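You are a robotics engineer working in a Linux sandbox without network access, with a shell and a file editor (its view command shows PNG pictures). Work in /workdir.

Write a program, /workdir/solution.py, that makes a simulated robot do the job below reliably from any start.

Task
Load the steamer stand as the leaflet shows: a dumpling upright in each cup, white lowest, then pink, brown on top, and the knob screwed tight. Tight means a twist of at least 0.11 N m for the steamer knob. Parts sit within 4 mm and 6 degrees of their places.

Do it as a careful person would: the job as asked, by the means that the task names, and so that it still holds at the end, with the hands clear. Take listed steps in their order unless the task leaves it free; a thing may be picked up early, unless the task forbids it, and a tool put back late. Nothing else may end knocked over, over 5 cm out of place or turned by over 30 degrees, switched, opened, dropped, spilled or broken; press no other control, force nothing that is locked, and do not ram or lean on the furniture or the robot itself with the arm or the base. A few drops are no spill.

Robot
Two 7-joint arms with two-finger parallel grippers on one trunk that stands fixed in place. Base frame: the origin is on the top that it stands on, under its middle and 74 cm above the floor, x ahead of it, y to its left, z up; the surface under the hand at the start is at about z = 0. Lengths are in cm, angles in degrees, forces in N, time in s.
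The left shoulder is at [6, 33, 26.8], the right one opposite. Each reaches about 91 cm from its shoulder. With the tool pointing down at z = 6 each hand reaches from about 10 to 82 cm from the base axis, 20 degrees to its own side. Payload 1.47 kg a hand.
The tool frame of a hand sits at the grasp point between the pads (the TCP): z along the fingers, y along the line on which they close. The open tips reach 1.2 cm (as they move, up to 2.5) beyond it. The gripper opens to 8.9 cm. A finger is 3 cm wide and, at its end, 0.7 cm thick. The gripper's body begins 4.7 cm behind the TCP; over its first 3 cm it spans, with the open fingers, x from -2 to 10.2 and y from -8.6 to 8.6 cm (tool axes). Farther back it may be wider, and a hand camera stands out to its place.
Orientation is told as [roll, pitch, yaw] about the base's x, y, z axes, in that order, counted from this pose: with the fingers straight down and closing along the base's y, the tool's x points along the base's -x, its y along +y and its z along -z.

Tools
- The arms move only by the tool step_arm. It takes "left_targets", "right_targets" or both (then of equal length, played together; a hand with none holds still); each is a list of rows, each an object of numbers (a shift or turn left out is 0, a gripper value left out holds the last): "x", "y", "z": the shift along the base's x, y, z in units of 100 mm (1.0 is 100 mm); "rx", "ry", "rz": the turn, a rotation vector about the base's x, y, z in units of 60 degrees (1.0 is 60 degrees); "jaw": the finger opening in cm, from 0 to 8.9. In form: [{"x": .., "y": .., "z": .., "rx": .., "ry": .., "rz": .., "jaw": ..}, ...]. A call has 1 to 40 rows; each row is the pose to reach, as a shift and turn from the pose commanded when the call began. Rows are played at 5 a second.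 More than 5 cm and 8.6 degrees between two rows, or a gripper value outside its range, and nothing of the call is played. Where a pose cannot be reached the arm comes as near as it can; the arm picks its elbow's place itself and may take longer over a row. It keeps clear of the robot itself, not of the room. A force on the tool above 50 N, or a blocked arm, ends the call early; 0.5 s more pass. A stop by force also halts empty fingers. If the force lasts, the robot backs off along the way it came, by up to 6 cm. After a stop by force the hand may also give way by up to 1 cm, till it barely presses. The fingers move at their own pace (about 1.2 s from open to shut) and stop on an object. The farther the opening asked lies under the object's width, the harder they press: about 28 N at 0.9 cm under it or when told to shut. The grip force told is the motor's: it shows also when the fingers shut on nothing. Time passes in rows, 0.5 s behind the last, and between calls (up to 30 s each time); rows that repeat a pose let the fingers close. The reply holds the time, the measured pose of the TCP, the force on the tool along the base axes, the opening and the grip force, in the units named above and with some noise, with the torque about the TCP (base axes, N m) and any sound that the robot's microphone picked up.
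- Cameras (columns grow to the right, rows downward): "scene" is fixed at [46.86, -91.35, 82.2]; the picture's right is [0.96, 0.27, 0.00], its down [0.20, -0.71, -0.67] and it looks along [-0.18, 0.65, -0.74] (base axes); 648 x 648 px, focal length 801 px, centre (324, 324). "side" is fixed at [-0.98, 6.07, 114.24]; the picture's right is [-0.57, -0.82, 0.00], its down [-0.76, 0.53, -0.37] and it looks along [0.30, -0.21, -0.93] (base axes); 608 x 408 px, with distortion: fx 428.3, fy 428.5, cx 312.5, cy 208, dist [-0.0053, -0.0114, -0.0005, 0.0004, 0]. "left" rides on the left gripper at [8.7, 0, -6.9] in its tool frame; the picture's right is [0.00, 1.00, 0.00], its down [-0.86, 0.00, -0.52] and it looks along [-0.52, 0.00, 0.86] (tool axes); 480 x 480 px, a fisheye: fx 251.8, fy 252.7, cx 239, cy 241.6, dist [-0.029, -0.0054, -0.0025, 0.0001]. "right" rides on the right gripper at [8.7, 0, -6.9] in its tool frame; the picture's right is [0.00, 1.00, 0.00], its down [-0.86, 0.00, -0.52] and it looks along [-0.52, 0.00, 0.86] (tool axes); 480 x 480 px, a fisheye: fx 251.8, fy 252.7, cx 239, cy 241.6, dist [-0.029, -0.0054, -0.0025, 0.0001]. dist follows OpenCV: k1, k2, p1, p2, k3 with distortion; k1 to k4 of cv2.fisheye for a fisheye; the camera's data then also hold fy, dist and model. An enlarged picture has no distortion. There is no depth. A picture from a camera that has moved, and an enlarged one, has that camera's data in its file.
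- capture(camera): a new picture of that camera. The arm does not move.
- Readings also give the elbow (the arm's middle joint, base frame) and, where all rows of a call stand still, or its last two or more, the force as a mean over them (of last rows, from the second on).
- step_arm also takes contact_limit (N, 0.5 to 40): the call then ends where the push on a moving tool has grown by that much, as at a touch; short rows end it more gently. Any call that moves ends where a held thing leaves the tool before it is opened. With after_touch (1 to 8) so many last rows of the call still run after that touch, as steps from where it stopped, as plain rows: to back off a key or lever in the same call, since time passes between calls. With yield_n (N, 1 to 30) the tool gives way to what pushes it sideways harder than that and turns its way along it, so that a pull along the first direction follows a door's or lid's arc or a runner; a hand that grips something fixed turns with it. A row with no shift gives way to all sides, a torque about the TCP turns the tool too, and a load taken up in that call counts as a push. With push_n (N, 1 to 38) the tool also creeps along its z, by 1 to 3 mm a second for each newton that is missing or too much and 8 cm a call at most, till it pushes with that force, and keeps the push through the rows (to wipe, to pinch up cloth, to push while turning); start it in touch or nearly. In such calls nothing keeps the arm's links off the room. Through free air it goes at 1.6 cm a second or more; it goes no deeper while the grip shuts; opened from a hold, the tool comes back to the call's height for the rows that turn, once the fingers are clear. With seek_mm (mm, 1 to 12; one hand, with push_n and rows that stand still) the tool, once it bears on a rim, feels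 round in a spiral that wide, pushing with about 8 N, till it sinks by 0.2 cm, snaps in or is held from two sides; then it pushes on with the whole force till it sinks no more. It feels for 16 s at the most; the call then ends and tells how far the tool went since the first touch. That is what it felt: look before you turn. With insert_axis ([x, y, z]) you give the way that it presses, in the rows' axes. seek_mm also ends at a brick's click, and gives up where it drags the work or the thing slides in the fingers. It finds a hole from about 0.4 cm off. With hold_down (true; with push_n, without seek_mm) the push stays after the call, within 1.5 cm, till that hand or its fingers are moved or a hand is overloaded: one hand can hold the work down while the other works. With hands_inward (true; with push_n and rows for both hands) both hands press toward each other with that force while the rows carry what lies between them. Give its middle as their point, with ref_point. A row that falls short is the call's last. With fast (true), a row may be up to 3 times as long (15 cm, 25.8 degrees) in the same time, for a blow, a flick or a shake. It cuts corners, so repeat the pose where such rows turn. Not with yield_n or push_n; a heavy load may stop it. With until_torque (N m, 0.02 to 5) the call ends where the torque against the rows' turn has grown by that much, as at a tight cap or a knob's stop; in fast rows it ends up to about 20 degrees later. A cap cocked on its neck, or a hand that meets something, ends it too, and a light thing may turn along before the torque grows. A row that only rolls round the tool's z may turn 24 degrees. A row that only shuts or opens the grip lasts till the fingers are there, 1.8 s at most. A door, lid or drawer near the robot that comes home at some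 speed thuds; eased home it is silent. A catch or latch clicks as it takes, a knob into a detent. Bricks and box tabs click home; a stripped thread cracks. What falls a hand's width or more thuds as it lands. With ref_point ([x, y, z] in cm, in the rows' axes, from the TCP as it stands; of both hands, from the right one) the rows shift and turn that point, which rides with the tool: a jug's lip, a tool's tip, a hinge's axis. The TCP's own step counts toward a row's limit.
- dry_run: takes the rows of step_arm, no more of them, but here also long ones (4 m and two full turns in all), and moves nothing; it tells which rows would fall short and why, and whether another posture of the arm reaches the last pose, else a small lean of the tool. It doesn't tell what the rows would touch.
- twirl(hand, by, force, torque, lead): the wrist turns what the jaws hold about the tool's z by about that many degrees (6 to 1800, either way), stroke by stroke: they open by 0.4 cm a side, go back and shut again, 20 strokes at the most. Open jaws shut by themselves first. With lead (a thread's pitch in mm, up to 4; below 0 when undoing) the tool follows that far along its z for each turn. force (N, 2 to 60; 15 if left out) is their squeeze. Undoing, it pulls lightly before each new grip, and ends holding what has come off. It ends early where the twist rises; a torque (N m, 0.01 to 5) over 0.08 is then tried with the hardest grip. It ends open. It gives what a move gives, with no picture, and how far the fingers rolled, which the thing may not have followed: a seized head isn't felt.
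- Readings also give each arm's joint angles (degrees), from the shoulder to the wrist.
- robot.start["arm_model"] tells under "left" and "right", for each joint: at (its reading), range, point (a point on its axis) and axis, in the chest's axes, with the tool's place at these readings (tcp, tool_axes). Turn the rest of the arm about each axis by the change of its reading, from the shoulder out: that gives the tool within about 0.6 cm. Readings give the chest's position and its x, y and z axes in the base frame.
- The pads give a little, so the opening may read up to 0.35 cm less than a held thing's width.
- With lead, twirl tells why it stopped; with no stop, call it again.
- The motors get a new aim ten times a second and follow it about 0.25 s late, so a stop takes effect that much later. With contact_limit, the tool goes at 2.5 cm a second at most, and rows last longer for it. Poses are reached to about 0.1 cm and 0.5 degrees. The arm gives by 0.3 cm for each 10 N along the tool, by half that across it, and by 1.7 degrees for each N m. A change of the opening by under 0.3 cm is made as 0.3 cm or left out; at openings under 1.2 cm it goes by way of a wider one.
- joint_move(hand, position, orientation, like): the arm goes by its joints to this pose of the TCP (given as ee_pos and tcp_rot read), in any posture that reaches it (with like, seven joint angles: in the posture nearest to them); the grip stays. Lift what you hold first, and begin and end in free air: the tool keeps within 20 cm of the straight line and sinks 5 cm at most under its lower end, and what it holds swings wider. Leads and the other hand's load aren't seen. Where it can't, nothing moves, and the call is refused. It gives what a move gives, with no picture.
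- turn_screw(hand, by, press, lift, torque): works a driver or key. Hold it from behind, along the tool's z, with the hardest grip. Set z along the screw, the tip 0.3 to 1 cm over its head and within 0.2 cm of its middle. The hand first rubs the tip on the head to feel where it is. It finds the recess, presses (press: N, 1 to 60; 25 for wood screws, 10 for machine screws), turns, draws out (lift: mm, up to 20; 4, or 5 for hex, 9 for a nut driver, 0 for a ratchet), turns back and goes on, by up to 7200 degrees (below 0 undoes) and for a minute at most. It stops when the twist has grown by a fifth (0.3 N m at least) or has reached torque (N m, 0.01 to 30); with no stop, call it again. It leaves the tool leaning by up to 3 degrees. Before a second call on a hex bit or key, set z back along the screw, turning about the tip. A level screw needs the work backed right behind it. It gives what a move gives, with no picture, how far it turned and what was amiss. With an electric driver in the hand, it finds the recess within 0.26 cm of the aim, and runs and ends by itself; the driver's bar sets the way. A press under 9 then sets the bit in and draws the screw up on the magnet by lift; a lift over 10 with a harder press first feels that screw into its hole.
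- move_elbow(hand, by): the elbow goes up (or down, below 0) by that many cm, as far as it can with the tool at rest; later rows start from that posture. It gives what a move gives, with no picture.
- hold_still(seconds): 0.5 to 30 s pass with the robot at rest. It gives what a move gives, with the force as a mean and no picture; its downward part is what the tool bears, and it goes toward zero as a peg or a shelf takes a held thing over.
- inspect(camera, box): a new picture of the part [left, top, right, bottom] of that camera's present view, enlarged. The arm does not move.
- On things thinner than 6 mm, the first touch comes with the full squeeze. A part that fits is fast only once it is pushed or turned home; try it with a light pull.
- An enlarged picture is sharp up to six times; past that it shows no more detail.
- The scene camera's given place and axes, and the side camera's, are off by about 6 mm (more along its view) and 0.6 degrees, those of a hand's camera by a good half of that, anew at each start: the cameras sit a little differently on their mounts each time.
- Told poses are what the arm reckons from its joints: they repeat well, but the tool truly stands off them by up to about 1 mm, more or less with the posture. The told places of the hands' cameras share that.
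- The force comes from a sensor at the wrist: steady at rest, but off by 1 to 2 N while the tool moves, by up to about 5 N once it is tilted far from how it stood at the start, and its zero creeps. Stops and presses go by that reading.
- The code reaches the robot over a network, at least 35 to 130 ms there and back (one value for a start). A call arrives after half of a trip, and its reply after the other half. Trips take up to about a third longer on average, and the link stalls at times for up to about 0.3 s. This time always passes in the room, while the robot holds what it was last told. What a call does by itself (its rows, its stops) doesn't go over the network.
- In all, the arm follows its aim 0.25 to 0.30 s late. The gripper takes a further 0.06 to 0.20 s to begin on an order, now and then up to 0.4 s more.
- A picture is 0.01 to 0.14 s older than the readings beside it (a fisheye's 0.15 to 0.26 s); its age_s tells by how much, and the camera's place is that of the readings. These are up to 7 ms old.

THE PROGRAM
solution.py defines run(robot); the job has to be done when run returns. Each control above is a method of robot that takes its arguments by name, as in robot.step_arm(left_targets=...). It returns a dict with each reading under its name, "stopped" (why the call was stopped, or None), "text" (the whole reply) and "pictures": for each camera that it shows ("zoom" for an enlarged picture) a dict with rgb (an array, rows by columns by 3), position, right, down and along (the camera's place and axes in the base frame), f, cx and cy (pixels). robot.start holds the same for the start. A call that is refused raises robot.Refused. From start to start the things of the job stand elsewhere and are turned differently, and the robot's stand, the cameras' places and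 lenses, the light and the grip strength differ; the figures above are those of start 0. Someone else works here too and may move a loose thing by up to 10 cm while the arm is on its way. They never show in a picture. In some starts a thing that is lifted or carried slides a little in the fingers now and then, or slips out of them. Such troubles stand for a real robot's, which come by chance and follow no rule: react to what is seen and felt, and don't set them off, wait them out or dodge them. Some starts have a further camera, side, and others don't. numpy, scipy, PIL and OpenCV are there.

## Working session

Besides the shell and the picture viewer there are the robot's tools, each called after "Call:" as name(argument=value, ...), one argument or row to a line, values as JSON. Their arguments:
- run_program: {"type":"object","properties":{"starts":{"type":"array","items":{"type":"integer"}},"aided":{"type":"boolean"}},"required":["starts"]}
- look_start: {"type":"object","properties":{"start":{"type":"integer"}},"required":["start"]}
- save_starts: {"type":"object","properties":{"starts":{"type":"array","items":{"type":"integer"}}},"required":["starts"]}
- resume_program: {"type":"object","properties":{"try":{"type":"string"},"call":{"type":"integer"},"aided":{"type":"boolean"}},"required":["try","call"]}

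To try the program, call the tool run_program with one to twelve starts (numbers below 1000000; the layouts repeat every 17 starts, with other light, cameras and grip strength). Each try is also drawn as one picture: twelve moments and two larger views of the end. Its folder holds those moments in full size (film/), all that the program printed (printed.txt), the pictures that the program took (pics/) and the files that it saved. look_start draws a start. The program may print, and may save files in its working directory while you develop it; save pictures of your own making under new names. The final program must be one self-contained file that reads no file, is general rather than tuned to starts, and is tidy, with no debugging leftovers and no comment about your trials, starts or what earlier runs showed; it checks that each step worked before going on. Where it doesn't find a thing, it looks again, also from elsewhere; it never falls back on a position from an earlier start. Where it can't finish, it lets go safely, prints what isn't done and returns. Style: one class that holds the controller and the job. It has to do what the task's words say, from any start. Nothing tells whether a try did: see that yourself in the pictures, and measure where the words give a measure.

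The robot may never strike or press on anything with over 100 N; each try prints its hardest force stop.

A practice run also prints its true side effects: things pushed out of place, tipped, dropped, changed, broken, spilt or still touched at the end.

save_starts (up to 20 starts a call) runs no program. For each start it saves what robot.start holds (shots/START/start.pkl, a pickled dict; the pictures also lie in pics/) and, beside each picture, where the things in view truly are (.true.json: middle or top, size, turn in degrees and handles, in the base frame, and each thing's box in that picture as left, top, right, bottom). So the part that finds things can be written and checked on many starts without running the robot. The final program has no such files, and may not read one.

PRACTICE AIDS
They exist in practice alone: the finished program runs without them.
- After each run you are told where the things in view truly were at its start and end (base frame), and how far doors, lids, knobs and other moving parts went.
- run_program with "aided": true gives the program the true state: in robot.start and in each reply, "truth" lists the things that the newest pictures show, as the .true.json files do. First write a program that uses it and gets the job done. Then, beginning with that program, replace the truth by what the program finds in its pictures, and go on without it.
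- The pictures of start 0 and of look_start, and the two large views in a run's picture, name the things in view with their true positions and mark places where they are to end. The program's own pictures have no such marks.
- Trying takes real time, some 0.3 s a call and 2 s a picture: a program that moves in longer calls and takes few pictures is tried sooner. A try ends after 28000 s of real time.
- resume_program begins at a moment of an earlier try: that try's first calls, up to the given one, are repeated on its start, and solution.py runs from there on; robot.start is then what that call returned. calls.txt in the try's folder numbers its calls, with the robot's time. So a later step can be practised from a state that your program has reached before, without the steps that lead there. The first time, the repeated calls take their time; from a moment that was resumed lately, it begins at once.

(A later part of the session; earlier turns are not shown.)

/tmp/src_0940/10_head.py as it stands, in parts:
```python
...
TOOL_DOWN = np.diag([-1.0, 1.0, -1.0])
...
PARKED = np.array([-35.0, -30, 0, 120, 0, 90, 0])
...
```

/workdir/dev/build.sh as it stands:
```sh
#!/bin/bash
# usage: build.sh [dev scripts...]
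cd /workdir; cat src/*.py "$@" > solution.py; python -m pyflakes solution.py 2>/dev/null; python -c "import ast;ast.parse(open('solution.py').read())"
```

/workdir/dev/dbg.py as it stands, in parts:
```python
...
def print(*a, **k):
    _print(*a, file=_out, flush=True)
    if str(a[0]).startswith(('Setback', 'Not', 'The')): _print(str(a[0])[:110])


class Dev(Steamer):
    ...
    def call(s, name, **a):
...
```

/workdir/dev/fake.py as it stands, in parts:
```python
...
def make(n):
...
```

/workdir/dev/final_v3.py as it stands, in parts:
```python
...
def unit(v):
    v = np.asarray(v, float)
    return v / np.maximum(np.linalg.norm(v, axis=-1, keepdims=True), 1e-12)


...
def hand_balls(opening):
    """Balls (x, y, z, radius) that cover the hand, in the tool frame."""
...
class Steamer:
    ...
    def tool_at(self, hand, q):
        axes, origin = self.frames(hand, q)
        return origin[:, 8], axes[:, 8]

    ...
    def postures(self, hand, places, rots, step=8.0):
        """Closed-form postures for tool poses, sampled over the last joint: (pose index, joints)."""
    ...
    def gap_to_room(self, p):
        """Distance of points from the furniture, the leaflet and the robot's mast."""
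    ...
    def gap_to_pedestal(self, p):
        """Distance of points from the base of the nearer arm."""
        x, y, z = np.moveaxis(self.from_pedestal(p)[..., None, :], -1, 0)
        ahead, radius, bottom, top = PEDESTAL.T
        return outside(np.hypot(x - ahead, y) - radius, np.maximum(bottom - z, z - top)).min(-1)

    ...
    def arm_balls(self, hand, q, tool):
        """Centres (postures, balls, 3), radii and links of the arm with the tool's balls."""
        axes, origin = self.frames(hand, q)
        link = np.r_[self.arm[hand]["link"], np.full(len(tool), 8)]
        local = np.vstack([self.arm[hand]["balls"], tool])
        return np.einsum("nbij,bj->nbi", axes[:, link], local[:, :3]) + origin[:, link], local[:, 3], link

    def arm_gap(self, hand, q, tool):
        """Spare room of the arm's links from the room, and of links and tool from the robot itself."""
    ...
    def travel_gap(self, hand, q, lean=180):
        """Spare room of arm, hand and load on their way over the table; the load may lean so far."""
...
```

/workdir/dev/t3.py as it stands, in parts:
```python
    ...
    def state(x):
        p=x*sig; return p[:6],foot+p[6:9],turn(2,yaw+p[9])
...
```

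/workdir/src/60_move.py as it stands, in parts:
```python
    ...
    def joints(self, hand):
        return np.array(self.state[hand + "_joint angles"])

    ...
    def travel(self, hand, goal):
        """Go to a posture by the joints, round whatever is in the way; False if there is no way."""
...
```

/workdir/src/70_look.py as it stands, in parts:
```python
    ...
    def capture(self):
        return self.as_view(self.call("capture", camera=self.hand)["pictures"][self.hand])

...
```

View /tmp/v.png

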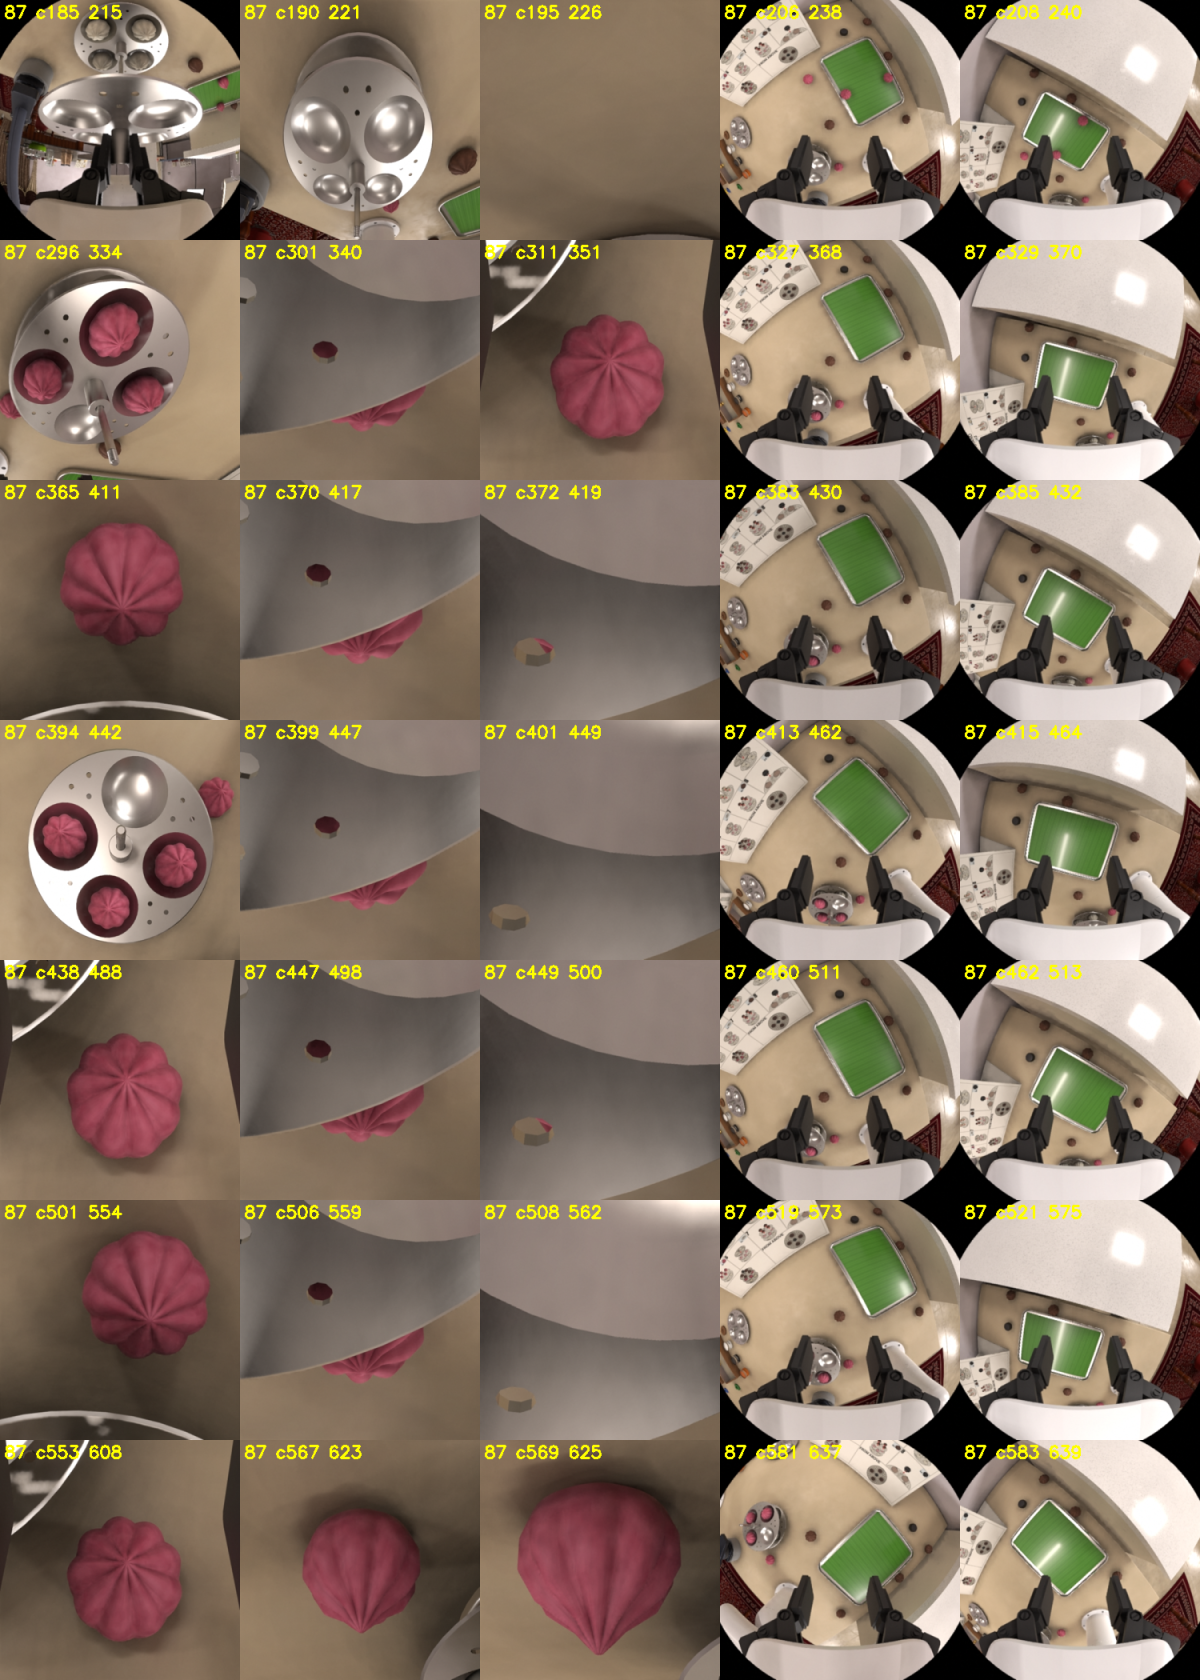

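```bash
cd /workdir && sed -n 296,326p runs/051_start87/calls.txt | tr '\n' ';'; ls runs/051_start87/film; cat runs/051_start87/pics/351_zoom.json; ls runs/051_start87/pics | awk -F_ '$1>330 && $1<372' | tr '\n' ' '
cat > solution.py <<'E'
def run(robot):
    d = robot.start
    print({k: v for k, v in d.items() if k.startswith('right') or k in ('t', 'stopped')})
    robot.capture(camera='scene')
    robot.capture(camera='right')
    try: robot.capture(camera='side')
    except robot.Refused: pass
E
```

```text
296 386.4 s inspect;297 388.0 s step_arm;298 388.8 s step_arm;299 391.6 s joint_move;300 392.7 s hold_still;301 392.8 s inspect;302 394.7 s step_arm;303 397.3 s joint_move;304 399.6 s joint_move;305 401.4 s joint_move;306 403.9 s joint_move;307 405.8 s joint_move;308 408.4 s joint_move;309 410.3 s joint_move;310 411.4 s hold_still;311 411.5 s inspect;312 413.4 s step_arm;313 415.4 s joint_move;314 418.3 s joint_move;315 421.1 s joint_move;316 422.2 s hold_still;317 423.5 s step_arm;318 424.3 s step_arm;319 425.1 s joint_move;320 426.3 s joint_move;321 428.6 s joint_move;322 430.8 s joint_move;323 430.9 s capture;324 432.6 s joint_move;325 432.7 s capture;326 434.4 s joint_move;00_0s.png
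01_60s.png
02_97s.png
03_154s.png
04_240s.png
05_332s.png
06_514s.png
07_671s.png
08_832s.png
09_1026s.png
10_1199s.png
11_1418s.png
{"position": [8.93, -18.02, 20.65], "right": [-0.0097, -1.0, -0.0015], "down": [-0.8573, 0.0091, -0.5148], "along": [0.5148, -0.0037, -0.8573], "f": 1158.2, "cx": 232.1, "cy": -187.1, "age_s": 0.176}334_zoom.json 334_zoom.png 340_zoom.json 340_zoom.png 351_zoom.json 351_zoom.png 363_right.json 363_right.png 366_right.json 366_right.png 368_right.json 368_right.png 370_right.json 370_right.png 
```

Call:
resume_program(
  try="051_start87",
  call=314,
)

```text
start 87: the program ran to its end; ended at 419 s after 3 calls; force stops 0; side effects: none; picture: runs/052_start87/film.png
truly, at the start (base frame, cm): steamer stand middle [19.5, -10.3, 8.1], turned -56.0 degrees; steamer plate middle [20.3, 11.7, 2.3], turned 172.0 degrees; white dumpling middle [47.3, -15.8, 1.6], turned -60.0 degrees; white dumpling middle [27.6, -37.1, 2.0], turned 50.0 degrees; white dumpling middle [38.1, -26.5, 1.6], turned -162.0 degrees; white dumpling middle [43.5, -48.1, 2.0], turned 128.0 degrees; steamer plate middle [46.2, 16.7, 2.3], turned -81.0 degrees; pink dumpling middle [46.0, -25.5, 1.6], turned -49.0 degrees; pink dumpling middle [33.1, -50.4, 2.0], turned 63.0 degrees; pink dumpling middle [15.5, -24.6, 1.6], turned -152.0 degrees; pink dumpling middle [34.9, -34.1, 2.0], turned 103.0 degrees; steamer plate middle [41.6, -1.7, 2.3], turned -17.0 degrees; brown dumpling middle [28.5, -24.1, 1.6], turned -161.0 degrees; brown dumpling middle [56.7, -56.2, 1.6], turned 116.0 degrees; brown dumpling middle [15.9, -50.4, 1.6], turned -128.0 degrees; brown dumpling middle [40.3, -55.0, 1.6], turned 25.0 degrees
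truly, at the end (base frame, cm): steamer stand middle [19.5, -10.3, 8.1], turned -56.0 degrees; steamer plate middle [19.5, -10.4, 3.5], turned -179.0 degrees; white dumpling middle [19.6, -14.9, 3.1], turned -125.0 degrees; white dumpling middle [14.7, -10.5, 3.1], turned 164.0 degrees; white dumpling middle [19.3, -5.6, 3.1], turned -128.0 degrees; white dumpling middle [24.1, -10.3, 3.1], turned 124.0 degrees; steamer plate middle [46.2, 16.7, 2.3], turned -81.0 degrees; pink dumpling middle [19.2, -5.6, 7.7], turned 48.0 degrees; pink dumpling middle [14.7, -10.5, 7.7], turned 65.0 degrees; pink dumpling middle [12.1, -18.4, 1.6], turned -164.0 degrees; pink dumpling middle [24.2, -10.2, 7.7], turned -171.0 degrees; steamer plate middle [19.5, -10.3, 8.1], turned -89.0 degrees; brown dumpling middle [28.5, -24.1, 1.6], turned -161.0 degrees; brown dumpling middle [56.7, -56.2, 1.6], turned 116.0 degrees; brown dumpling middle [15.9, -50.4, 1.6], turned -128.0 degrees; brown dumpling middle [40.3, -55.0, 1.6], turned 25.0 degrees
{'stopped': None, 't': 418.3, 'right_ee_pos': [-10.2, -38.81, 21.78], 'right_tcp_rot': [91.2, 44.0, -30.8], 'right_contact_force': [2.1, 0.8, -0.1], 'right_ft_torque': [0.01, 0.04, 0.23], 'right_opening': 4.55, 'right_grasp_force': 0.0, 'right_joint angles': [-74.5, 35.7, -62.3, 130.1, -10.1, 116.5, 98.0], 'right_elbow': [6.59, -52.59, 49.19]}
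```

Call:
resume_program(
  try="051_start87",
  call=315,
)

```text
start 87: the program ran to its end; ended at 421 s after 3 calls; force stops 0; side effects: none; picture: runs/053_start87/film.png
truly, at the start (base frame, cm): steamer stand middle [19.5, -10.3, 8.1], turned -56.0 degrees; steamer plate middle [20.3, 11.7, 2.3], turned 172.0 degrees; white dumpling middle [47.3, -15.8, 1.6], turned -60.0 degrees; white dumpling middle [27.6, -37.1, 2.0], turned 50.0 degrees; white dumpling middle [38.1, -26.5, 1.6], turned -162.0 degrees; white dumpling middle [43.5, -48.1, 2.0], turned 128.0 degrees; steamer plate middle [46.2, 16.7, 2.3], turned -81.0 degrees; pink dumpling middle [46.0, -25.5, 1.6], turned -49.0 degrees; pink dumpling middle [33.1, -50.4, 2.0], turned 63.0 degrees; pink dumpling middle [15.5, -24.6, 1.6], turned -152.0 degrees; pink dumpling middle [34.9, -34.1, 2.0], turned 103.0 degrees; steamer plate middle [41.6, -1.7, 2.3], turned -17.0 degrees; brown dumpling middle [28.5, -24.1, 1.6], turned -161.0 degrees; brown dumpling middle [56.7, -56.2, 1.6], turned 116.0 degrees; brown dumpling middle [15.9, -50.4, 1.6], turned -128.0 degrees; brown dumpling middle [40.3, -55.0, 1.6], turned 25.0 degrees
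truly, at the end (base frame, cm): steamer stand middle [19.5, -10.3, 8.1], turned -56.0 degrees; steamer plate middle [19.5, -10.4, 3.5], turned -179.0 degrees; white dumpling middle [19.6, -14.9, 3.1], turned -125.0 degrees; white dumpling middle [14.7, -10.5, 3.1], turned 164.0 degrees; white dumpling middle [19.3, -5.6, 3.1], turned -128.0 degrees; white dumpling middle [24.1, -10.3, 3.1], turned 124.0 degrees; steamer plate middle [46.2, 16.7, 2.3], turned -81.0 degrees; pink dumpling middle [19.2, -5.6, 7.7], turned 48.0 degrees; pink dumpling middle [14.7, -10.5, 7.7], turned 65.0 degrees; pink dumpling middle [12.1, -18.4, 1.6], turned -164.0 degrees; pink dumpling middle [24.2, -10.2, 7.7], turned -171.0 degrees; steamer plate middle [19.5, -10.3, 8.1], turned -89.0 degrees; brown dumpling middle [28.5, -24.1, 1.6], turned -161.0 degrees; brown dumpling middle [56.7, -56.2, 1.6], turned 116.0 degrees; brown dumpling middle [15.9, -50.4, 1.6], turned -128.0 degrees; brown dumpling middle [40.3, -55.0, 1.6], turned 25.0 degrees
{'stopped': None, 't': 420.6, 'right_ee_pos': [21.48, -49.21, 40.48], 'right_tcp_rot': [54.5, 14.9, 41.8], 'right_contact_force': [0.6, 0.5, 0.1], 'right_ft_torque': [-0.05, 0.04, 0.08], 'right_opening': 4.55, 'right_grasp_force': 0.0, 'right_joint angles': [-42.1, -3.3, 0.4, 99.1, -4.9, 139.9, 102.1], 'right_elbow': [8.69, -35.29, 56.39]}
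```

```bash
cd /workdir && ls runs/052_start87/pics runs/053_start87/pics | tail -30; tail -4 runs/053_start87/calls.txt; python - <<'E'
import cv2,glob,numpy as np
rows=[]
for r in ('052','053'):
    P=sorted(glob.glob(f'/workdir/runs/{r}_start87/pics/*.png'),key=lambda p:int(p.split('/')[-1].split('_')[0]))[-3:]
    rows.append(np.hstack([cv2.resize(cv2.imread(p),(560,560)) for p in P])); print(P)
cv2.imwrite('/tmp/v.png',np.vstack(rows))
E
```

```text
runs/052_start87/pics:
356_scene.json
356_scene.png
357_right.json
357_right.png
358_side.json
358_side.png

runs/053_start87/pics:
358_scene.json
358_scene.png
359_right.json
359_right.png
360_side.json
360_side.png
315 420.6 s joint_move
316 420.7 s capture
317 420.8 s capture
318 420.9 s capture
['/workdir/runs/052_start87/pics/356_scene.png', '/workdir/runs/052_start87/pics/357_right.png', '/workdir/runs/052_start87/pics/358_side.png']
['/workdir/runs/053_start87/pics/358_scene.png', '/workdir/runs/053_start87/pics/359_right.png', '/workdir/runs/053_start87/pics/360_side.png']
```

View /tmp/v.png

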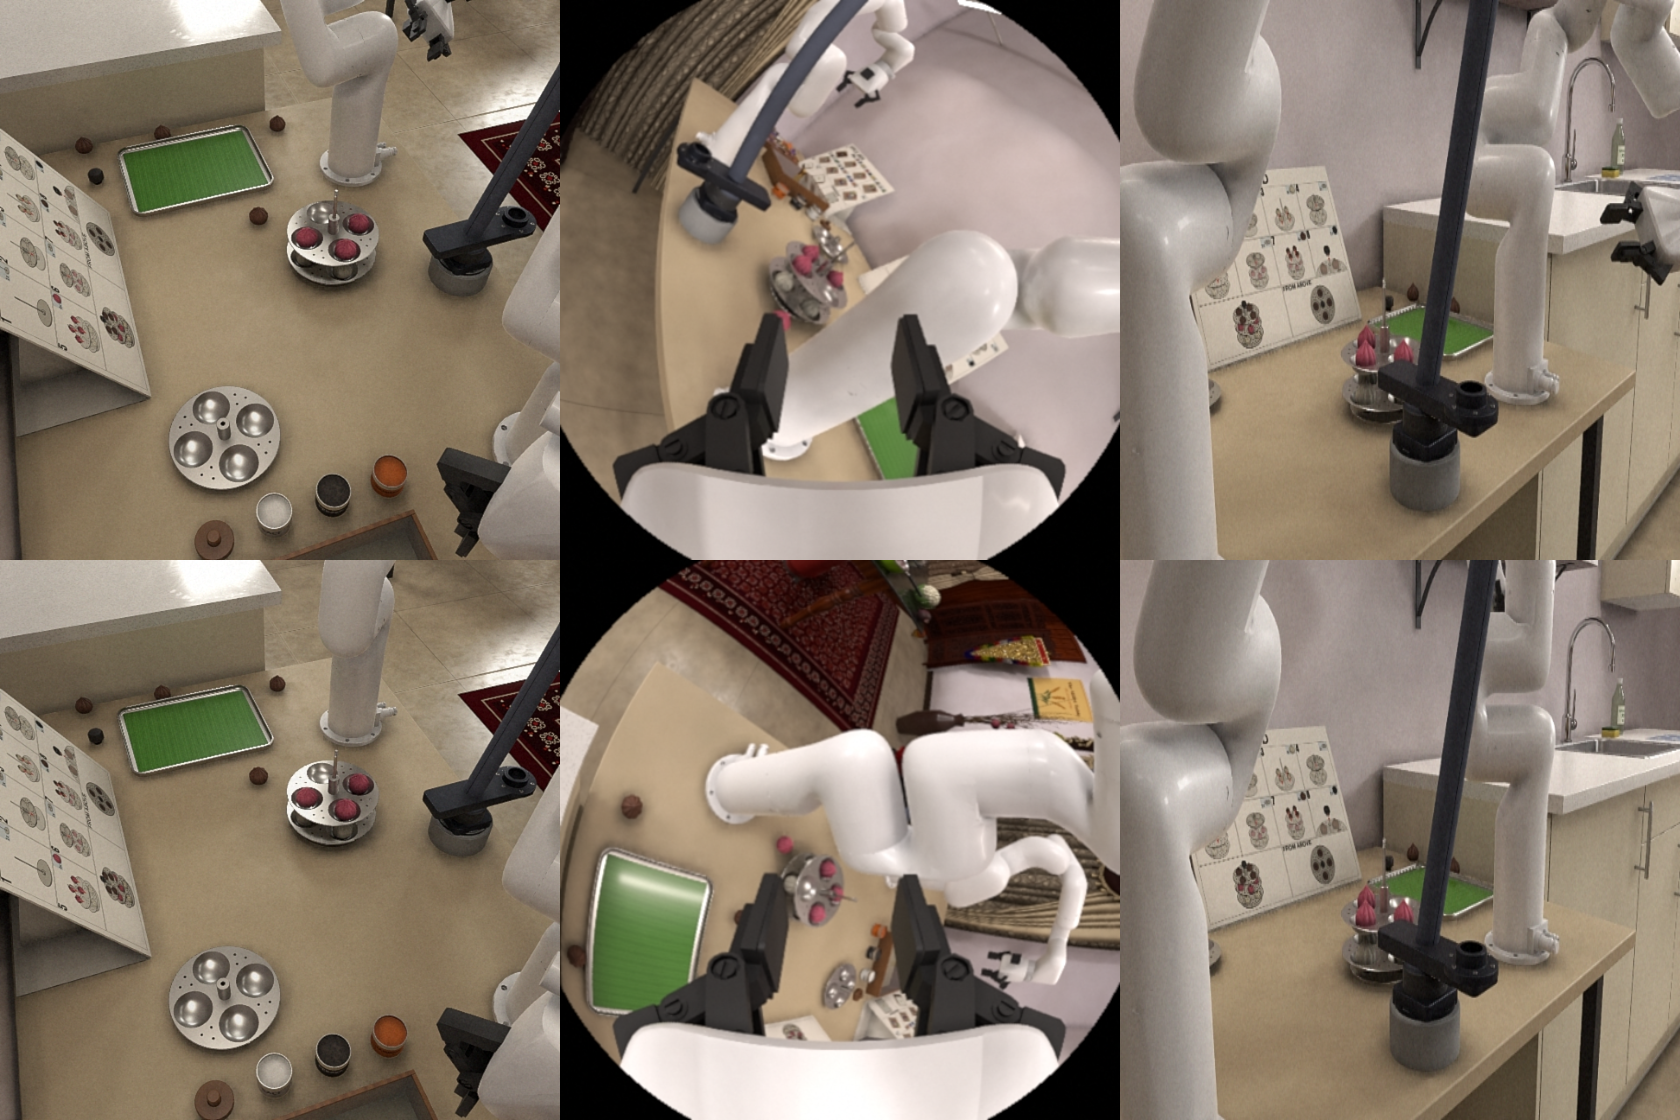

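```bash
cd /workdir && cp dev/final_v3.py solution.py && cat > dev/t33.py <<'E'
exec(open('/workdir/dev/fake.py').read().split("if __name__=='__main__':\n  for")[0])
np.set_printoptions(precision=1)
s=make(2); print(s.blocks)
a=np.array([-74.5, 35.7, -62.3, 130.1, -10.1, 116.5, 98.0]); b=np.array([-42.1, -3.3, 0.4, 99.1, -4.9, 139.9, 102.1])
s.state['right_opening']=4.55
q=np.linspace(a,b,21); tool=hand_balls(4.55)
p,r,link=s.arm_balls('right',q,tool)
for k in range(21):
    room=s.gap_to_room(p[k])-r; ped=s.gap_to_pedestal(p[k][link==8])-r[link==8]
    A=np.isin(link,(0,1,2,3,4)); B=link==8
    d=np.linalg.norm(p[k][A][:,None]-p[k][B],axis=2)-r[A][:,None]-r[B]; i,j=np.unravel_index(d.argmin(),d.shape)
    print(k,s.tool_at('right',q[k])[0][0],'travel %.1f'%s.travel_gap('right',q[k:k+1])[0],'room %.1f link %d'%(room.min(),link[room.argmin()]),p[k][room.argmin()],'ped %.1f'%ped.min(),'self %.1f link %d'%(d.min(),link[A][i]),p[k][B][j])
E
python dev/t33.py; python - <<'E'
import json
for n in (363,366):
    print(open(f'/workdir/runs/051_start87/pics/{n}_right.json').read()[:200])
E
```

```text
[((-12, -3.5, 0), (8.5, 3.5, 12)), ((-60, -3, 0), (2.5, 3, 130)), ((np.float64(73.69999999999999), -300, 0), (200, 300, 200)), ((np.float64(11.299999999999995), -300, 0), (200, np.float64(-59.59999999999955), 16.9)), ((np.float64(47.69999999999999), -300, 44), (200, np.float64(-62.999999999999545), 200)), ((8, np.float64(25.10000000000152), 0), (80, 200, 9)), ((np.float64(55.199999999999996), np.float64(28.10000000000152), 0), (80, 200, 27))]
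0 [-10.2 -38.8  21.8] travel 7.0 room 19.9 link 0 [  6.  -33.   -3.2] ped 9.1 self 8.6 link 1 [ -6.9 -38.6  22.8]
1 [ -9.7 -40.9  21.7] travel 7.4 room 19.9 link 0 [  6.  -33.   -3.2] ped 9.4 self 9.0 link 1 [ -6.4 -40.4  22.8]
2 [ -8.9 -43.   21.7] travel 7.8 room 19.5 link 8 [ -7.8 -53.1  20.2] ped 9.8 self 9.5 link 1 [ -5.7 -42.2  22.9]
3 [ -8.  -44.9  21.9] travel 8.3 room 17.4 link 8 [ -6.  -54.9  20.7] ped 10.3 self 9.9 link 1 [ -4.9 -43.9  23.1]
4 [ -6.8 -46.8  22.1] travel 8.8 room 15.4 link 8 [ -4.1 -56.7  21.3] ped 10.8 self 10.5 link 1 [ -3.8 -45.5  23.5]
5 [ -5.5 -48.6  22.5] travel 9.3 room 13.5 link 8 [ -2.  -58.2  22.1] ped 11.3 self 11.0 link 1 [ -2.6 -47.   23.9]
6 [ -3.9 -50.2  23. ] travel 9.7 room 11.7 link 8 [  0.2 -59.6  23. ] ped 11.9 self 11.6 link 1 [ -1.3 -48.4  24.4]
7 [ -2.3 -51.6  23.6] travel 8.2 room 10.2 link 8 [  1.6 -60.8  22.3] ped 12.6 self 12.1 link 1 [  0.2 -49.6  25.1]
8 [ -0.5 -52.9  24.4] travel 6.5 room 8.5 link 8 [  3.2 -64.3  22.4] ped 13.3 self 12.1 link 4 [  0.5 -66.   27.5]
9 [  1.4 -53.9  25.3] travel 5.2 room 7.2 link 8 [  5.8 -62.9  22.9] ped 14.1 self 11.8 link 4 [  3.3 -66.9  28.8]
10 [  3.4 -54.7  26.2] travel 5.0 room 7.0 link 8 [  8.6 -63.4  24.3] ped 14.7 self 11.6 link 4 [  6.1 -67.4  30.3]
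11 [  5.5 -55.3  27.3] travel 5.9 room 7.9 link 8 [  4.6 -62.1  23. ] ped 15.3 self 11.4 link 4 [  9.  -67.6  31.8]
12 [  7.5 -55.6  28.5] travel 5.3 room 7.3 link 8 [  7.3 -62.6  24.4] ped 16.0 self 11.1 link 4 [ 10.8 -58.1  35.5]
13 [  9.6 -55.7  29.8] travel 5.9 room 7.9 link 8 [ 10.  -62.8  25.9] ped 16.7 self 10.8 link 4 [ 12.8 -57.8  37. ]
14 [ 11.6 -55.5  31.2] travel 7.4 room 9.4 link 8 [ 12.7 -62.6  27.5] ped 17.5 self 10.5 link 4 [ 14.8 -57.1  38.5]
15 [ 13.6 -55.1  32.7] travel 8.6 room 11.1 link 8 [ 15.3 -62.2  29.2] ped 18.3 self 10.1 link 4 [ 16.6 -56.2  40.1]
16 [ 15.4 -54.4  34.2] travel 8.3 room 12.9 link 8 [ 17.9 -61.4  31. ] ped 19.1 self 9.8 link 4 [ 18.3 -55.1  41.7]
17 [ 17.2 -53.4  35.7] travel 8.0 room 11.1 link 6 [ 31.8 -71.7  47.7] ped 20.0 self 9.5 link 4 [ 19.9 -53.7  43.3]
18 [ 18.8 -52.2  37.3] travel 6.0 room 8.5 link 6 [ 34.4 -68.9  50.2] ped 20.9 self 9.1 link 4 [ 21.3 -52.1  45. ]
19 [ 20.2 -50.8  38.9] travel 3.7 room 6.2 link 6 [ 36.7 -65.9  52.7] ped 21.8 self 8.8 link 4 [ 22.4 -50.3  46.7]
20 [ 21.4 -49.2  40.5] travel 1.8 room 4.3 link 6 [ 38.6 -62.6  55.2] ped 22.7 self 8.5 link 4 [ 23.4 -48.3  48.3]
{"position": [21.69, -3.93, 43.98], "right": [0.8664, -0.4994, -0.0015], "down": [-0.4898, -0.8504, 0.1917], "along": [-0.097, -0.1652, -0.9815], "f": 251.8, "cx": 239.0, "cy": 241.6, "fy": 252.7, "di
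{"position": [43.63, -5.84, 43.99], "right": [0.4965, -0.8681, 0.002], "down": [-0.8522, -0.487, 0.1912], "along": [-0.165, -0.0966, -0.9816], "f": 251.8, "cx": 239.0, "cy": 241.6, "fy": 252.7, "dist"
```

```bash
cd /workdir && paste <(head -316 runs/051_start87/calls.txt) <(head -316 runs/052_start87/calls.txt) <(head -316 runs/053_start87/calls.txt) | awk '$2!=$6 || $2!=$10' | head -20; ls -l --time-style=full-iso runs/051_start87/calls.txt runs/052_start87/{solution.py,calls.txt} runs/053_start87/{solution.py,calls.txt}
```

```text
315 421.1 s joint_move	315 418.4 s capture	315 420.6 s joint_move
316 422.2 s hold_still	316 418.6 s capture	316 420.7 s capture
-rw-r--r-- 1 agent agent 21508 1970-01-01 00:00:00.000000000 +0000 runs/051_start87/calls.txt
-rw-r--r-- 1 agent agent  6570 1970-01-01 00:00:00.000000000 +0000 runs/052_start87/calls.txt
-rw-r--r-- 1 agent agent   263 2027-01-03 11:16:46.145989376 +0000 runs/052_start87/solution.py
-rw-r--r-- 1 agent agent  6593 1970-01-01 00:00:00.000000000 +0000 runs/053_start87/calls.txt
-rw-r--r-- 1 agent agent   263 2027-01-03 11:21:54.651042144 +0000 runs/053_start87/solution.py
```

```bash
cd /workdir && grep -H POSTURE runs/*/log.txt | cut -c1-200 | head -30; cat runs/0[2-4]*/calls.txt | grep -c joint_move; grep -H "STOP joint_move" runs/*/log.txt | grep -v "left the tool" | cut -c1-220 | head
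```

```text
runs/018_start0/log.txt:       POSTURE [  4.1  -1.2   0.9 107.7 -16.5  86.4 131.7] [  9.19  -1.04  -4.04 107.53 -16.47  86.45 131.9 ]
runs/018_start0/log.txt:       POSTURE [  48.5    9.5  -10.6  116.9    2.3   53.9 -151.3] [  53.39    9.53  -15.71  117.12    3.19   53.74 -152.  ]
runs/022_start12/log.txt:       POSTURE [ 34.1  -3.8  32.  129.1  21.7  78.1  -2.4] [ 27.97  -3.98  37.92 128.92  22.05  78.51  -2.79]
runs/022_start12/log.txt:       POSTURE [-49.1  -2.4  -6.7 145.2 -34.6  29.7 -96.6] [-65.9   -2.4   10.1  145.37 -33.62  29.24 -97.31]
runs/022_start12/log.txt:       POSTURE [ -60.     8.2    3.6  133.2  -32.3   27.4 -109.1] [ -65.44    8.28    8.98  133.06  -33.23   27.89 -108.59]
runs/022_start3/log.txt:       POSTURE [ -9.5   0.4 -19.5 139.7 -31.7  37.6 -83.9] [-35.55   0.4    6.5  139.81 -32.15  37.51 -83.68]
runs/023_start2/log.txt:       POSTURE [ 37.1   6.3   4.4 120.7  -0.6  53.1 -39.3] [ 44.75   6.28  -3.56 120.73   0.49  53.   -40.  ]
runs/023_start2/log.txt:       POSTURE [  57.2    5.   -16.2  122.5    1.7   52.7 -150.9] [  68.17    5.41  -27.45  122.54    3.13   52.7  -152.  ]
runs/023_start2/log.txt:       POSTURE [ 41.7   6.3  -1.2 120.7   0.1  53.1  39.6] [ 36.57   6.21   4.05 120.82  -0.55  52.99  40.  ]
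runs/023_start6/log.txt:       POSTURE [  67.9    2.6  -29.5  125.9    1.6   51.9 -150.7] [  84.68    3.35  -46.52  125.83    3.09   51.91 -152.  ]
runs/023_start6/log.txt:       POSTURE [ 36.6   3.6   1.2 124.2   0.   52.2  39.4] [ 31.29   3.59   6.7  124.33  -0.53  52.11  40.  ]
runs/024_start0/log.txt:       POSTURE [  8.2 -84.   -9.6 170.6  47.9  89.9  96.9] [  61.44 -110.    -39.03  175.     -7.19   66.08  146.36]
runs/033_start21/log.txt:       POSTURE [ 21.9  -1.5   6.8 130.3   0.2  51.3  39.4] [ 43.16  -1.63 -14.46 130.44  -0.52  51.14  40.  ]
runs/033_start22/log.txt:       POSTURE [  5.1 -53.6 -37.6  95.1 -10.   92.1 -86.6] [ 43.41 -74.26 -23.37  91.65 -44.03 109.57 -58.67]
runs/033_start28/log.txt:       POSTURE [ 34.3  -3.2   5.4 142.9  -3.4  60.4  -8.2] [ 49.01  -3.37  -9.33 143.02  -4.33  60.35  -7.35]
runs/033_start28/log.txt:       POSTURE [ 34.2  -3.2   5.6 142.9  -3.3  60.4  -8.1] [ 49.01  -3.37  -9.33 143.02  -4.33  60.35  -7.35]
runs/033_start30/log.txt:       POSTURE [ 81.4   5.7 -12.1 107.7 -14.2  99.5 -23.1] [ 97.84  -4.54 -21.27 115.87 -13.17 103.64 -17.1 ]
runs/033_start31/log.txt:       POSTURE [  76.6    2.2  -38.5  126.6    1.9   51.8 -151.5] [  92.94    2.86  -55.04  126.62    2.99   51.78 -152.  ]
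runs/036_start2/log.txt:       POSTURE [ 10.6  -1.4 -25.1 141.5 -31.1  42.3 -70.6] [ -2.75  -1.1  -11.56 141.22 -30.65  42.54 -71.01]
runs/037_start40/log.txt:       POSTURE [  77.7    2.4  -39.5  126.4    2.    51.7 -151.5] [  90.11    3.05  -51.98  126.34    3.06   51.82 -152.  ]
runs/037_start40/log.txt:       POSTURE [ 44.3   3.1  -6.6 124.8   0.6  52.4  38.9] [ 30.32   3.03   7.65 125.    -0.51  51.99  40.  ]
runs/039_start37/log.txt:       POSTURE [-34.8   2.7  -7.2 139.6 -33.1  31.2 -94.2] [-47.3    2.67   5.44 139.62 -34.33  31.49 -93.32]
runs/039_start38/log.txt:       POSTURE [ 23.3  -2.4   4.6 131.2   0.3  51.   39.2] [ 38.22  -2.23 -10.2  131.05  -0.51  51.14  40.  ]
runs/039_start38/log.txt:       POSTURE [ 16.2 -85.5 -14.1 170.5  47.8  92.  118.6] [  63.01 -110.    -37.76  175.      2.64   67.12  160.72]
runs/039_start39/log.txt:       POSTURE [ 25.7  -9.9   5.5 139.7   6.2  68.5  11.7] [ 58.42 -26.69   1.22 144.11  -0.01  82.29  -0.55]
runs/039_start39/log.txt:       POSTURE [  0.7 -74.6  -7.7 137.    9.7  53.8  31.8] [ 21.82 -78.13 -11.35 136.86 -15.46  54.58  51.88]
runs/039_start41/log.txt:       POSTURE [-75.9  -4.1 -13.1 145.8  31.2  38.5  76.2] [-88.54  -3.81  -0.52 145.54  32.26  38.91  75.46]
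runs/041_start48/log.txt:       POSTURE [ 43.5   2.6  -6.4 125.4   0.4  52.   39.4] [ 28.51   2.64   8.7  125.44  -0.51  51.96  40.  ]
runs/041_start49/log.txt:       POSTURE [ 12.3   0.5  15.1 128.   -0.3  51.3  40. ] [ -4.32   0.78  31.82 127.73  -0.53  51.61  40.  ]
8105
```

```bash
cd /workdir && cat > solution.py <<'E'
import numpy as np
def run(robot):
    d = robot.start
    A = dict(position=d['right_ee_pos'], orientation=d['right_tcp_rot'], like=d['right_joint angles'])
    B = dict(position=[21.48, -49.21, 40.48], orientation=[54.5, 14.9, 41.8], like=[-42.1, -3.3, 0.4, 99.1, -4.9, 139.9, 102.1])
    for k in range(16):
        try: r = robot.joint_move(hand='right', **(B, A)[k % 2])
        except robot.Refused as e: print('refused', e); continue
        print(r['t'], r['right_joint angles'], r['right_ee_pos'], r['stopped'])
        if r['stopped']:
            print(r['text']); robot.capture(camera='scene'); robot.capture(camera='right'); robot.capture(camera='side'); break
E
```

```text
(no output)
```

Call:
resume_program(
  try="051_start87",
  call=314,
)

```text
start 87: the program ran to its end; ended at 423 s after 5 calls; force stops 1, the hardest at 228 N; side effects: none; picture: runs/054_start87/film.png
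truly, at the start (base frame, cm): steamer stand middle [19.5, -10.3, 8.1], turned -56.0 degrees; steamer plate middle [20.3, 11.7, 2.3], turned 172.0 degrees; white dumpling middle [47.3, -15.8, 1.6], turned -60.0 degrees; white dumpling middle [27.6, -37.1, 2.0], turned 50.0 degrees; white dumpling middle [38.1, -26.5, 1.6], turned -162.0 degrees; white dumpling middle [43.5, -48.1, 2.0], turned 128.0 degrees; steamer plate middle [46.2, 16.7, 2.3], turned -81.0 degrees; pink dumpling middle [46.0, -25.5, 1.6], turned -49.0 degrees; pink dumpling middle [33.1, -50.4, 2.0], turned 63.0 degrees; pink dumpling middle [15.5, -24.6, 1.6], turned -152.0 degrees; pink dumpling middle [34.9, -34.1, 2.0], turned 103.0 degrees; steamer plate middle [41.6, -1.7, 2.3], turned -17.0 degrees; brown dumpling middle [28.5, -24.1, 1.6], turned -161.0 degrees; brown dumpling middle [56.7, -56.2, 1.6], turned 116.0 degrees; brown dumpling middle [15.9, -50.4, 1.6], turned -128.0 degrees; brown dumpling middle [40.3, -55.0, 1.6], turned 25.0 degrees
truly, at the end (base frame, cm): steamer stand middle [19.5, -10.3, 8.1], turned -56.0 degrees; steamer plate middle [19.5, -10.4, 3.5], turned -179.0 degrees; white dumpling middle [19.6, -14.9, 3.1], turned -125.0 degrees; white dumpling middle [14.7, -10.5, 3.1], turned 164.0 degrees; white dumpling middle [19.3, -5.6, 3.1], turned -128.0 degrees; white dumpling middle [24.1, -10.3, 3.1], turned 124.0 degrees; steamer plate middle [46.2, 16.7, 2.3], turned -81.0 degrees; pink dumpling middle [19.2, -5.6, 7.7], turned 48.0 degrees; pink dumpling middle [14.7, -10.5, 7.7], turned 65.0 degrees; pink dumpling middle [12.1, -18.4, 1.6], turned -164.0 degrees; pink dumpling middle [24.2, -10.2, 7.7], turned -171.0 degrees; steamer plate middle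 [19.5, -10.3, 8.1], turned -89.0 degrees; brown dumpling middle [28.5, -24.1, 1.6], turned -161.0 degrees; brown dumpling middle [56.7, -56.2, 1.6], turned 116.0 degrees; brown dumpling middle [15.9, -50.4, 1.6], turned -128.0 degrees; brown dumpling middle [40.3, -55.0, 1.6], turned 25.0 degrees
420.9 [-40.2, -3.3, -1.3, 99.2, -4.8, 139.9, 102.3] [21.49, -49.13, 40.49] None
422.6 [-46.1, 20.9, -22.1, 126.9, 21.9, 132.7, 126.4] [20.02, -44.35, 24.62] stopped (right hand): the force on the tool passed its limit at 228 N (the readings are from after the stop); the commanded pose is now the measured one
t: 422.6
left_ee_pos: [32.06, 51.18, 37.83]
left_tcp_rot: [0.1, -0.1, -145.0]
left_contact_force: [-0.4, -0.2, -0.3]
left_ft_torque: [0.04, -0.06, 0.02]
left_opening: 8.88
left_grasp_force: 0.1
left_joint angles: [-33.2, -29.9, -1.3, 119.9, -0.5, 90.1, 0.6]
left_elbow: [-2.49, 27.61, 54.8]
right_ee_pos: [20.02, -44.35, 24.62]
right_tcp_rot: [100.1, 31.4, 10.8]
right_contact_force: [8.1, 5.3, 0.1]
right_ft_torque: [0.05, -0.1, 0.97]
right_opening: 4.55
right_grasp_force: 0.1
right_joint angles: [-46.1, 20.9, -22.1, 126.9, 21.9, 132.7, 126.4]
right_elbow: [14.91, -45.19, 52.4]
the right wrist leant on something, up to 274 N
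chest position: [0.0, 0.01, 26.82]
chest axes: [[1.0, -0.0007, -0.0002], [0.0007, 1.0, -0.0002], [0.0002, 0.0002, 1.0]]
stops so far: 1, the hardest at 228 N
stopped (right hand): the force on the tool passed its limit at 228 N (the readings are from after the stop); the commanded pose is now the measured one
```

```bash
cd /workdir && cp dev/final_v3.py solution.py && python - <<'E'
import cv2,glob,numpy as np
P=sorted(glob.glob(f'/workdir/runs/054_start87/pics/*.png'),key=lambda p:int(p.split('/')[-1].split('_')[0]))[-3:]
cv2.imwrite('/tmp/v.png',np.hstack([cv2.resize(cv2.imread(p),(500,500)) for p in P]))
E
cat > dev/t34.py <<'E'
exec(open('/workdir/dev/fake.py').read().split("if __name__=='__main__':\n  for")[0])
np.set_printoptions(precision=1)
s=make(2); s.state['right_opening']=4.55; print(s.arm['right']['limits'].T)
A=np.array([-74.5, 35.7, -62.3, 130.1, -10.1, 116.5, 98.0]); B=np.array([-40.2, -3.3, -1.3, 99.2, -4.8, 139.9, 102.3]); S=np.array([-46.1, 20.9, -22.1, 126.9, 21.9, 132.7, 126.4])
p,R=s.tool_at('right',A); _,Q=s.postures('right',p,R,step=2)
d=unit(Q-B)@unit(S-B)
def dev(a,b):
    P=s.tool_at('right',np.linspace(a,b,41))[0]; u=unit(P[-1]-P[0]); D=P-P[0]
    return 'param %.1f perp %.1f sink %.1f gap %.1f'%(np.linalg.norm(P-np.linspace(P[0],P[-1],41),axis=1).max(), np.linalg.norm(D-np.outer(D@u,u),axis=1).max(), P[[0,-1],2].min()-P[:,2].min(), s.travel_gap('right',np.linspace(a,b,41)).min())
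print('like',dev(B,A))
for k in np.argsort(-d)[:6]: print('%.4f'%d[k],Q[k],dev(B,Q[k]))
tool=hand_balls(4.55); p,r,link=s.arm_balls('right',S,tool); g=s.gap_to_room(p[0])-r; print('at stop: room',g.min(),link[g.argmin()],p[0][g.argmin()],'self',s.arm_gap('right',S[None],tool))
E
python dev/t34.py
```

```text
[[-175. -116. -175.   -3. -175.    0. -175.]
 [ 175.  118.  175.  181.  175.  178.  175.]]
like param 11.9 perp 11.9 sink 0.1 gap 1.8
0.6370 [-76.5  33.7 -60.2 130.  -10.7 116.9 100. ] param 11.8 perp 11.8 sink 0.0 gap 1.8
0.6367 [-78.8  31.7 -57.9 129.9 -11.3 117.3 102. ] param 11.7 perp 11.7 sink 0.0 gap 1.8
0.6360 [-74.5  35.7 -62.3 130.1 -10.1 116.5  98. ] param 11.9 perp 11.9 sink 0.1 gap 1.8
0.6345 [-81.3  29.8 -55.2 129.8 -11.9 117.8 104. ] param 11.6 perp 11.5 sink 0.0 gap 1.8
0.6338 [-72.7  37.8 -64.1 130.2  -9.5 116.1  96. ] param 12.1 perp 12.0 sink 0.2 gap 1.8
0.6309 [-71.1  39.9 -65.8 130.3  -8.9 115.8  94. ] param 12.2 perp 12.1 sink 0.3 gap 1.8
at stop: room -0.995940510640497 6 [ 22.6 -70.2  20.7] self [-2.5]
```

View /tmp/v.png

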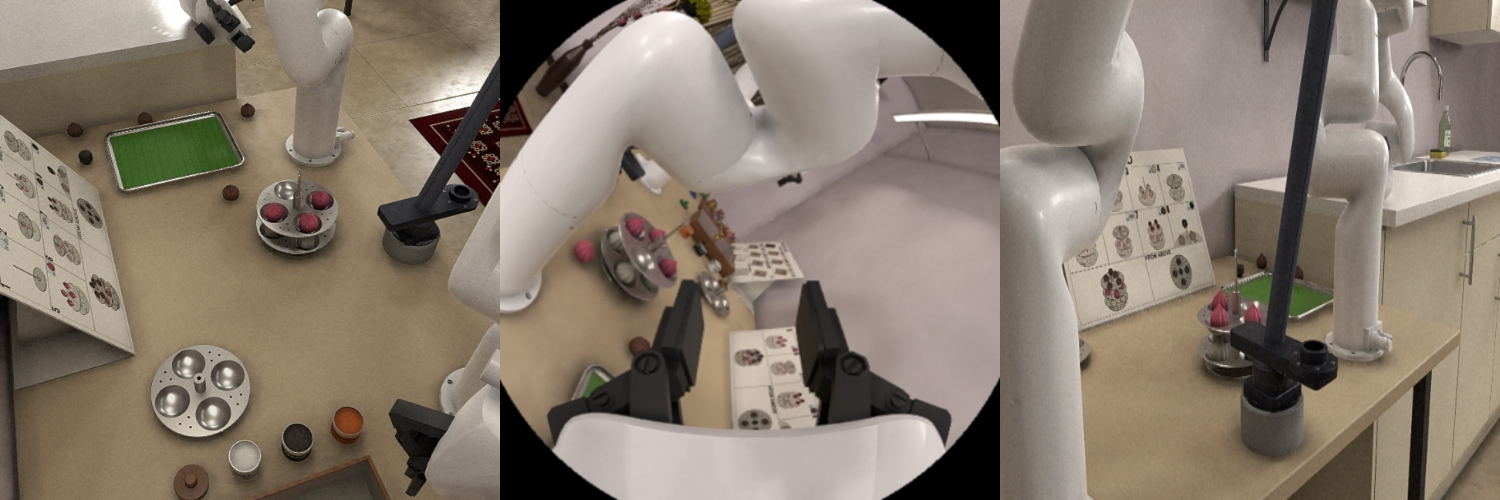

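```bash
cd /workdir && cat > dev/e26.py <<'E'


def run(robot):
    s = Dev(robot); np.set_printoptions(precision=0)
    A = np.array([74.5, 35.7, 62.3, 130.1, 10.1, 116.5, -98]); B = np.array([40.2, -3.3, 1.3, 99.2, 4.8, 139.9, -102.3])
    s.travel('left', PARKED); _print(s.travel('left', B))
    def go(q):
        a = s.joints('left'); p, R = s.tool_at('left', q); t = s.call('hold_still', seconds=0.5)['t']
        try: r = s.call('joint_move', hand='left', position=p[0].tolist(), orientation=Rotation.from_matrix(R[0] @ TOOL_DOWN).as_euler('xyz', degrees=True).tolist(), like=q.tolist())
        except robot.Refused as e: _print('refused', q); return
        _print('dt %.1f dmax %.0f off %.0f' % (r['t'] - t, abs(s.joints('left') - a).max(), abs(s.joints('left') - q).max()), p[0], r['stopped'] or '')
        if r['stopped']: raise SystemExit
        return r
    for d in (10, 30, 60, 120): go(B + [0, 0, 0, 0, 0, 0, d]); r = go(B)
    _print(r['text'][-300:])
    _print('steps')
    for f in np.linspace(0, 1, 7)[1:]: go(B + f * (A - B))
    _print('halves')
    go((A + B) / 2); go(B)
    _print('whole')
    for k in range(2): go(A); go(B)
E
dev/build.sh dev/dbg.py dev/e26.py
```

```text
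(no output)
```

Call:
run_program(
  starts=[87],
  aided=true,
)

```text
start 87: the program ran to its end; ended at 51 s after 42 calls; force stops 0; side effects: none; picture: runs/055_start87/film.png
truly, at the start (base frame, cm): steamer stand middle [19.5, -10.3, 8.1], turned -56.0 degrees; steamer plate middle [20.3, 11.7, 2.3], turned 172.0 degrees; white dumpling middle [47.3, -15.8, 1.6], turned -60.0 degrees; white dumpling middle [27.6, -37.1, 2.0], turned 50.0 degrees; white dumpling middle [38.1, -26.5, 1.6], turned -162.0 degrees; white dumpling middle [43.5, -48.1, 2.0], turned 128.0 degrees; steamer plate middle [46.2, 16.7, 2.3], turned -81.0 degrees; pink dumpling middle [46.0, -25.5, 1.6], turned -49.0 degrees; pink dumpling middle [33.1, -50.4, 2.0], turned 63.0 degrees; pink dumpling middle [15.5, -24.6, 1.6], turned -152.0 degrees; pink dumpling middle [34.9, -34.1, 2.0], turned 103.0 degrees; steamer plate middle [41.6, -1.7, 2.3], turned -17.0 degrees; brown dumpling middle [28.5, -24.1, 1.6], turned -161.0 degrees; brown dumpling middle [56.7, -56.2, 1.6], turned 116.0 degrees; brown dumpling middle [15.9, -50.4, 1.6], turned -128.0 degrees; brown dumpling middle [40.3, -55.0, 1.6], turned 25.0 degrees
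truly, at the end (base frame, cm): steamer stand middle [19.5, -10.3, 8.1], turned -56.0 degrees; steamer plate middle [20.3, 11.7, 2.3], turned 172.0 degrees; white dumpling middle [47.3, -15.8, 1.6], turned -60.0 degrees; white dumpling middle [27.6, -37.1, 2.0], turned 50.0 degrees; white dumpling middle [38.1, -26.5, 1.6], turned -162.0 degrees; white dumpling middle [43.5, -48.1, 2.0], turned 128.0 degrees; steamer plate middle [46.2, 16.7, 2.3], turned -81.0 degrees; pink dumpling middle [46.0, -25.5, 1.6], turned -49.0 degrees; pink dumpling middle [33.1, -50.4, 2.0], turned 63.0 degrees; pink dumpling middle [15.5, -24.6, 1.6], turned -152.0 degrees; pink dumpling middle [34.9, -34.1, 2.0], turned 103.0 degrees; steamer plate middle [41.6, -1.7, 2.3], turned -17.0 degrees; brown dumpling middle [28.5, -24.1, 1.6], turned -161.0 degrees; brown dumpling middle [56.7, -56.2, 1.6], turned 116.0 degrees; brown dumpling middle [15.9, -50.4, 1.6], turned -128.0 degrees; brown dumpling middle [40.3, -55.0, 1.6], turned 25.0 degrees
True
dt 1.0 dmax 10 off 7 [21. 17. 40.] 
dt 1.1 dmax 10 off 7 [21. 17. 40.] 
dt 1.4 dmax 30 off 8 [21. 17. 40.] 
dt 1.4 dmax 30 off 7 [21. 17. 40.] 
dt 2.0 dmax 60 off 9 [21. 17. 40.] 
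dt 2.0 dmax 60 off 8 [21. 17. 40.] 
dt 3.2 dmax 120 off 12 [21. 17. 40.] 
dt 3.1 dmax 120 off 9 [21. 17. 40.] 
rce: [-0.1, 0.0, 0.2]
right_ft_torque: [0.0, -0.01, 0.0]
right_opening: 8.88
right_grasp_force: 0.0
right_joint angles: [-67.0, -19.6, 41.5, 123.3, 13.5, 72.2, 148.6]
right_elbow: [6.82, -26.01, 55.7]
chest position: [0.01, 0.01, 26.82]
chest axes: [[1.0, 0.0, 0.0], [0.0, 1.0, 0.0], [0.0, 0.0, 1.0]]
steps
dt 1.1 dmax 8 off 6 [17. 12. 35.] 
dt 1.1 dmax 8 off 4 [10. 10. 30.] 
refused [  57.   16.   32.  115.    7.  128. -100.]
refused [ 63.  23.  42. 120.   8. 124. -99.]
refused [ 69.  29.  52. 125.   9. 120. -99.]
refused [ 74.  36.  62. 130.  10. 116. -98.]
halves
refused [  57.   16.   32.  115.    7.  128. -100.]
dt 2.0 dmax 17 off 10 [21. 17. 40.] 
whole
refused [ 74.  36.  62. 130.  10. 116. -98.]
dt 1.8 dmax 0 off 10 [21. 17. 40.] 
refused [ 74.  36.  62. 130.  10. 116. -98.]
dt 1.0 dmax 0 off 10 [21. 17. 40.]
```

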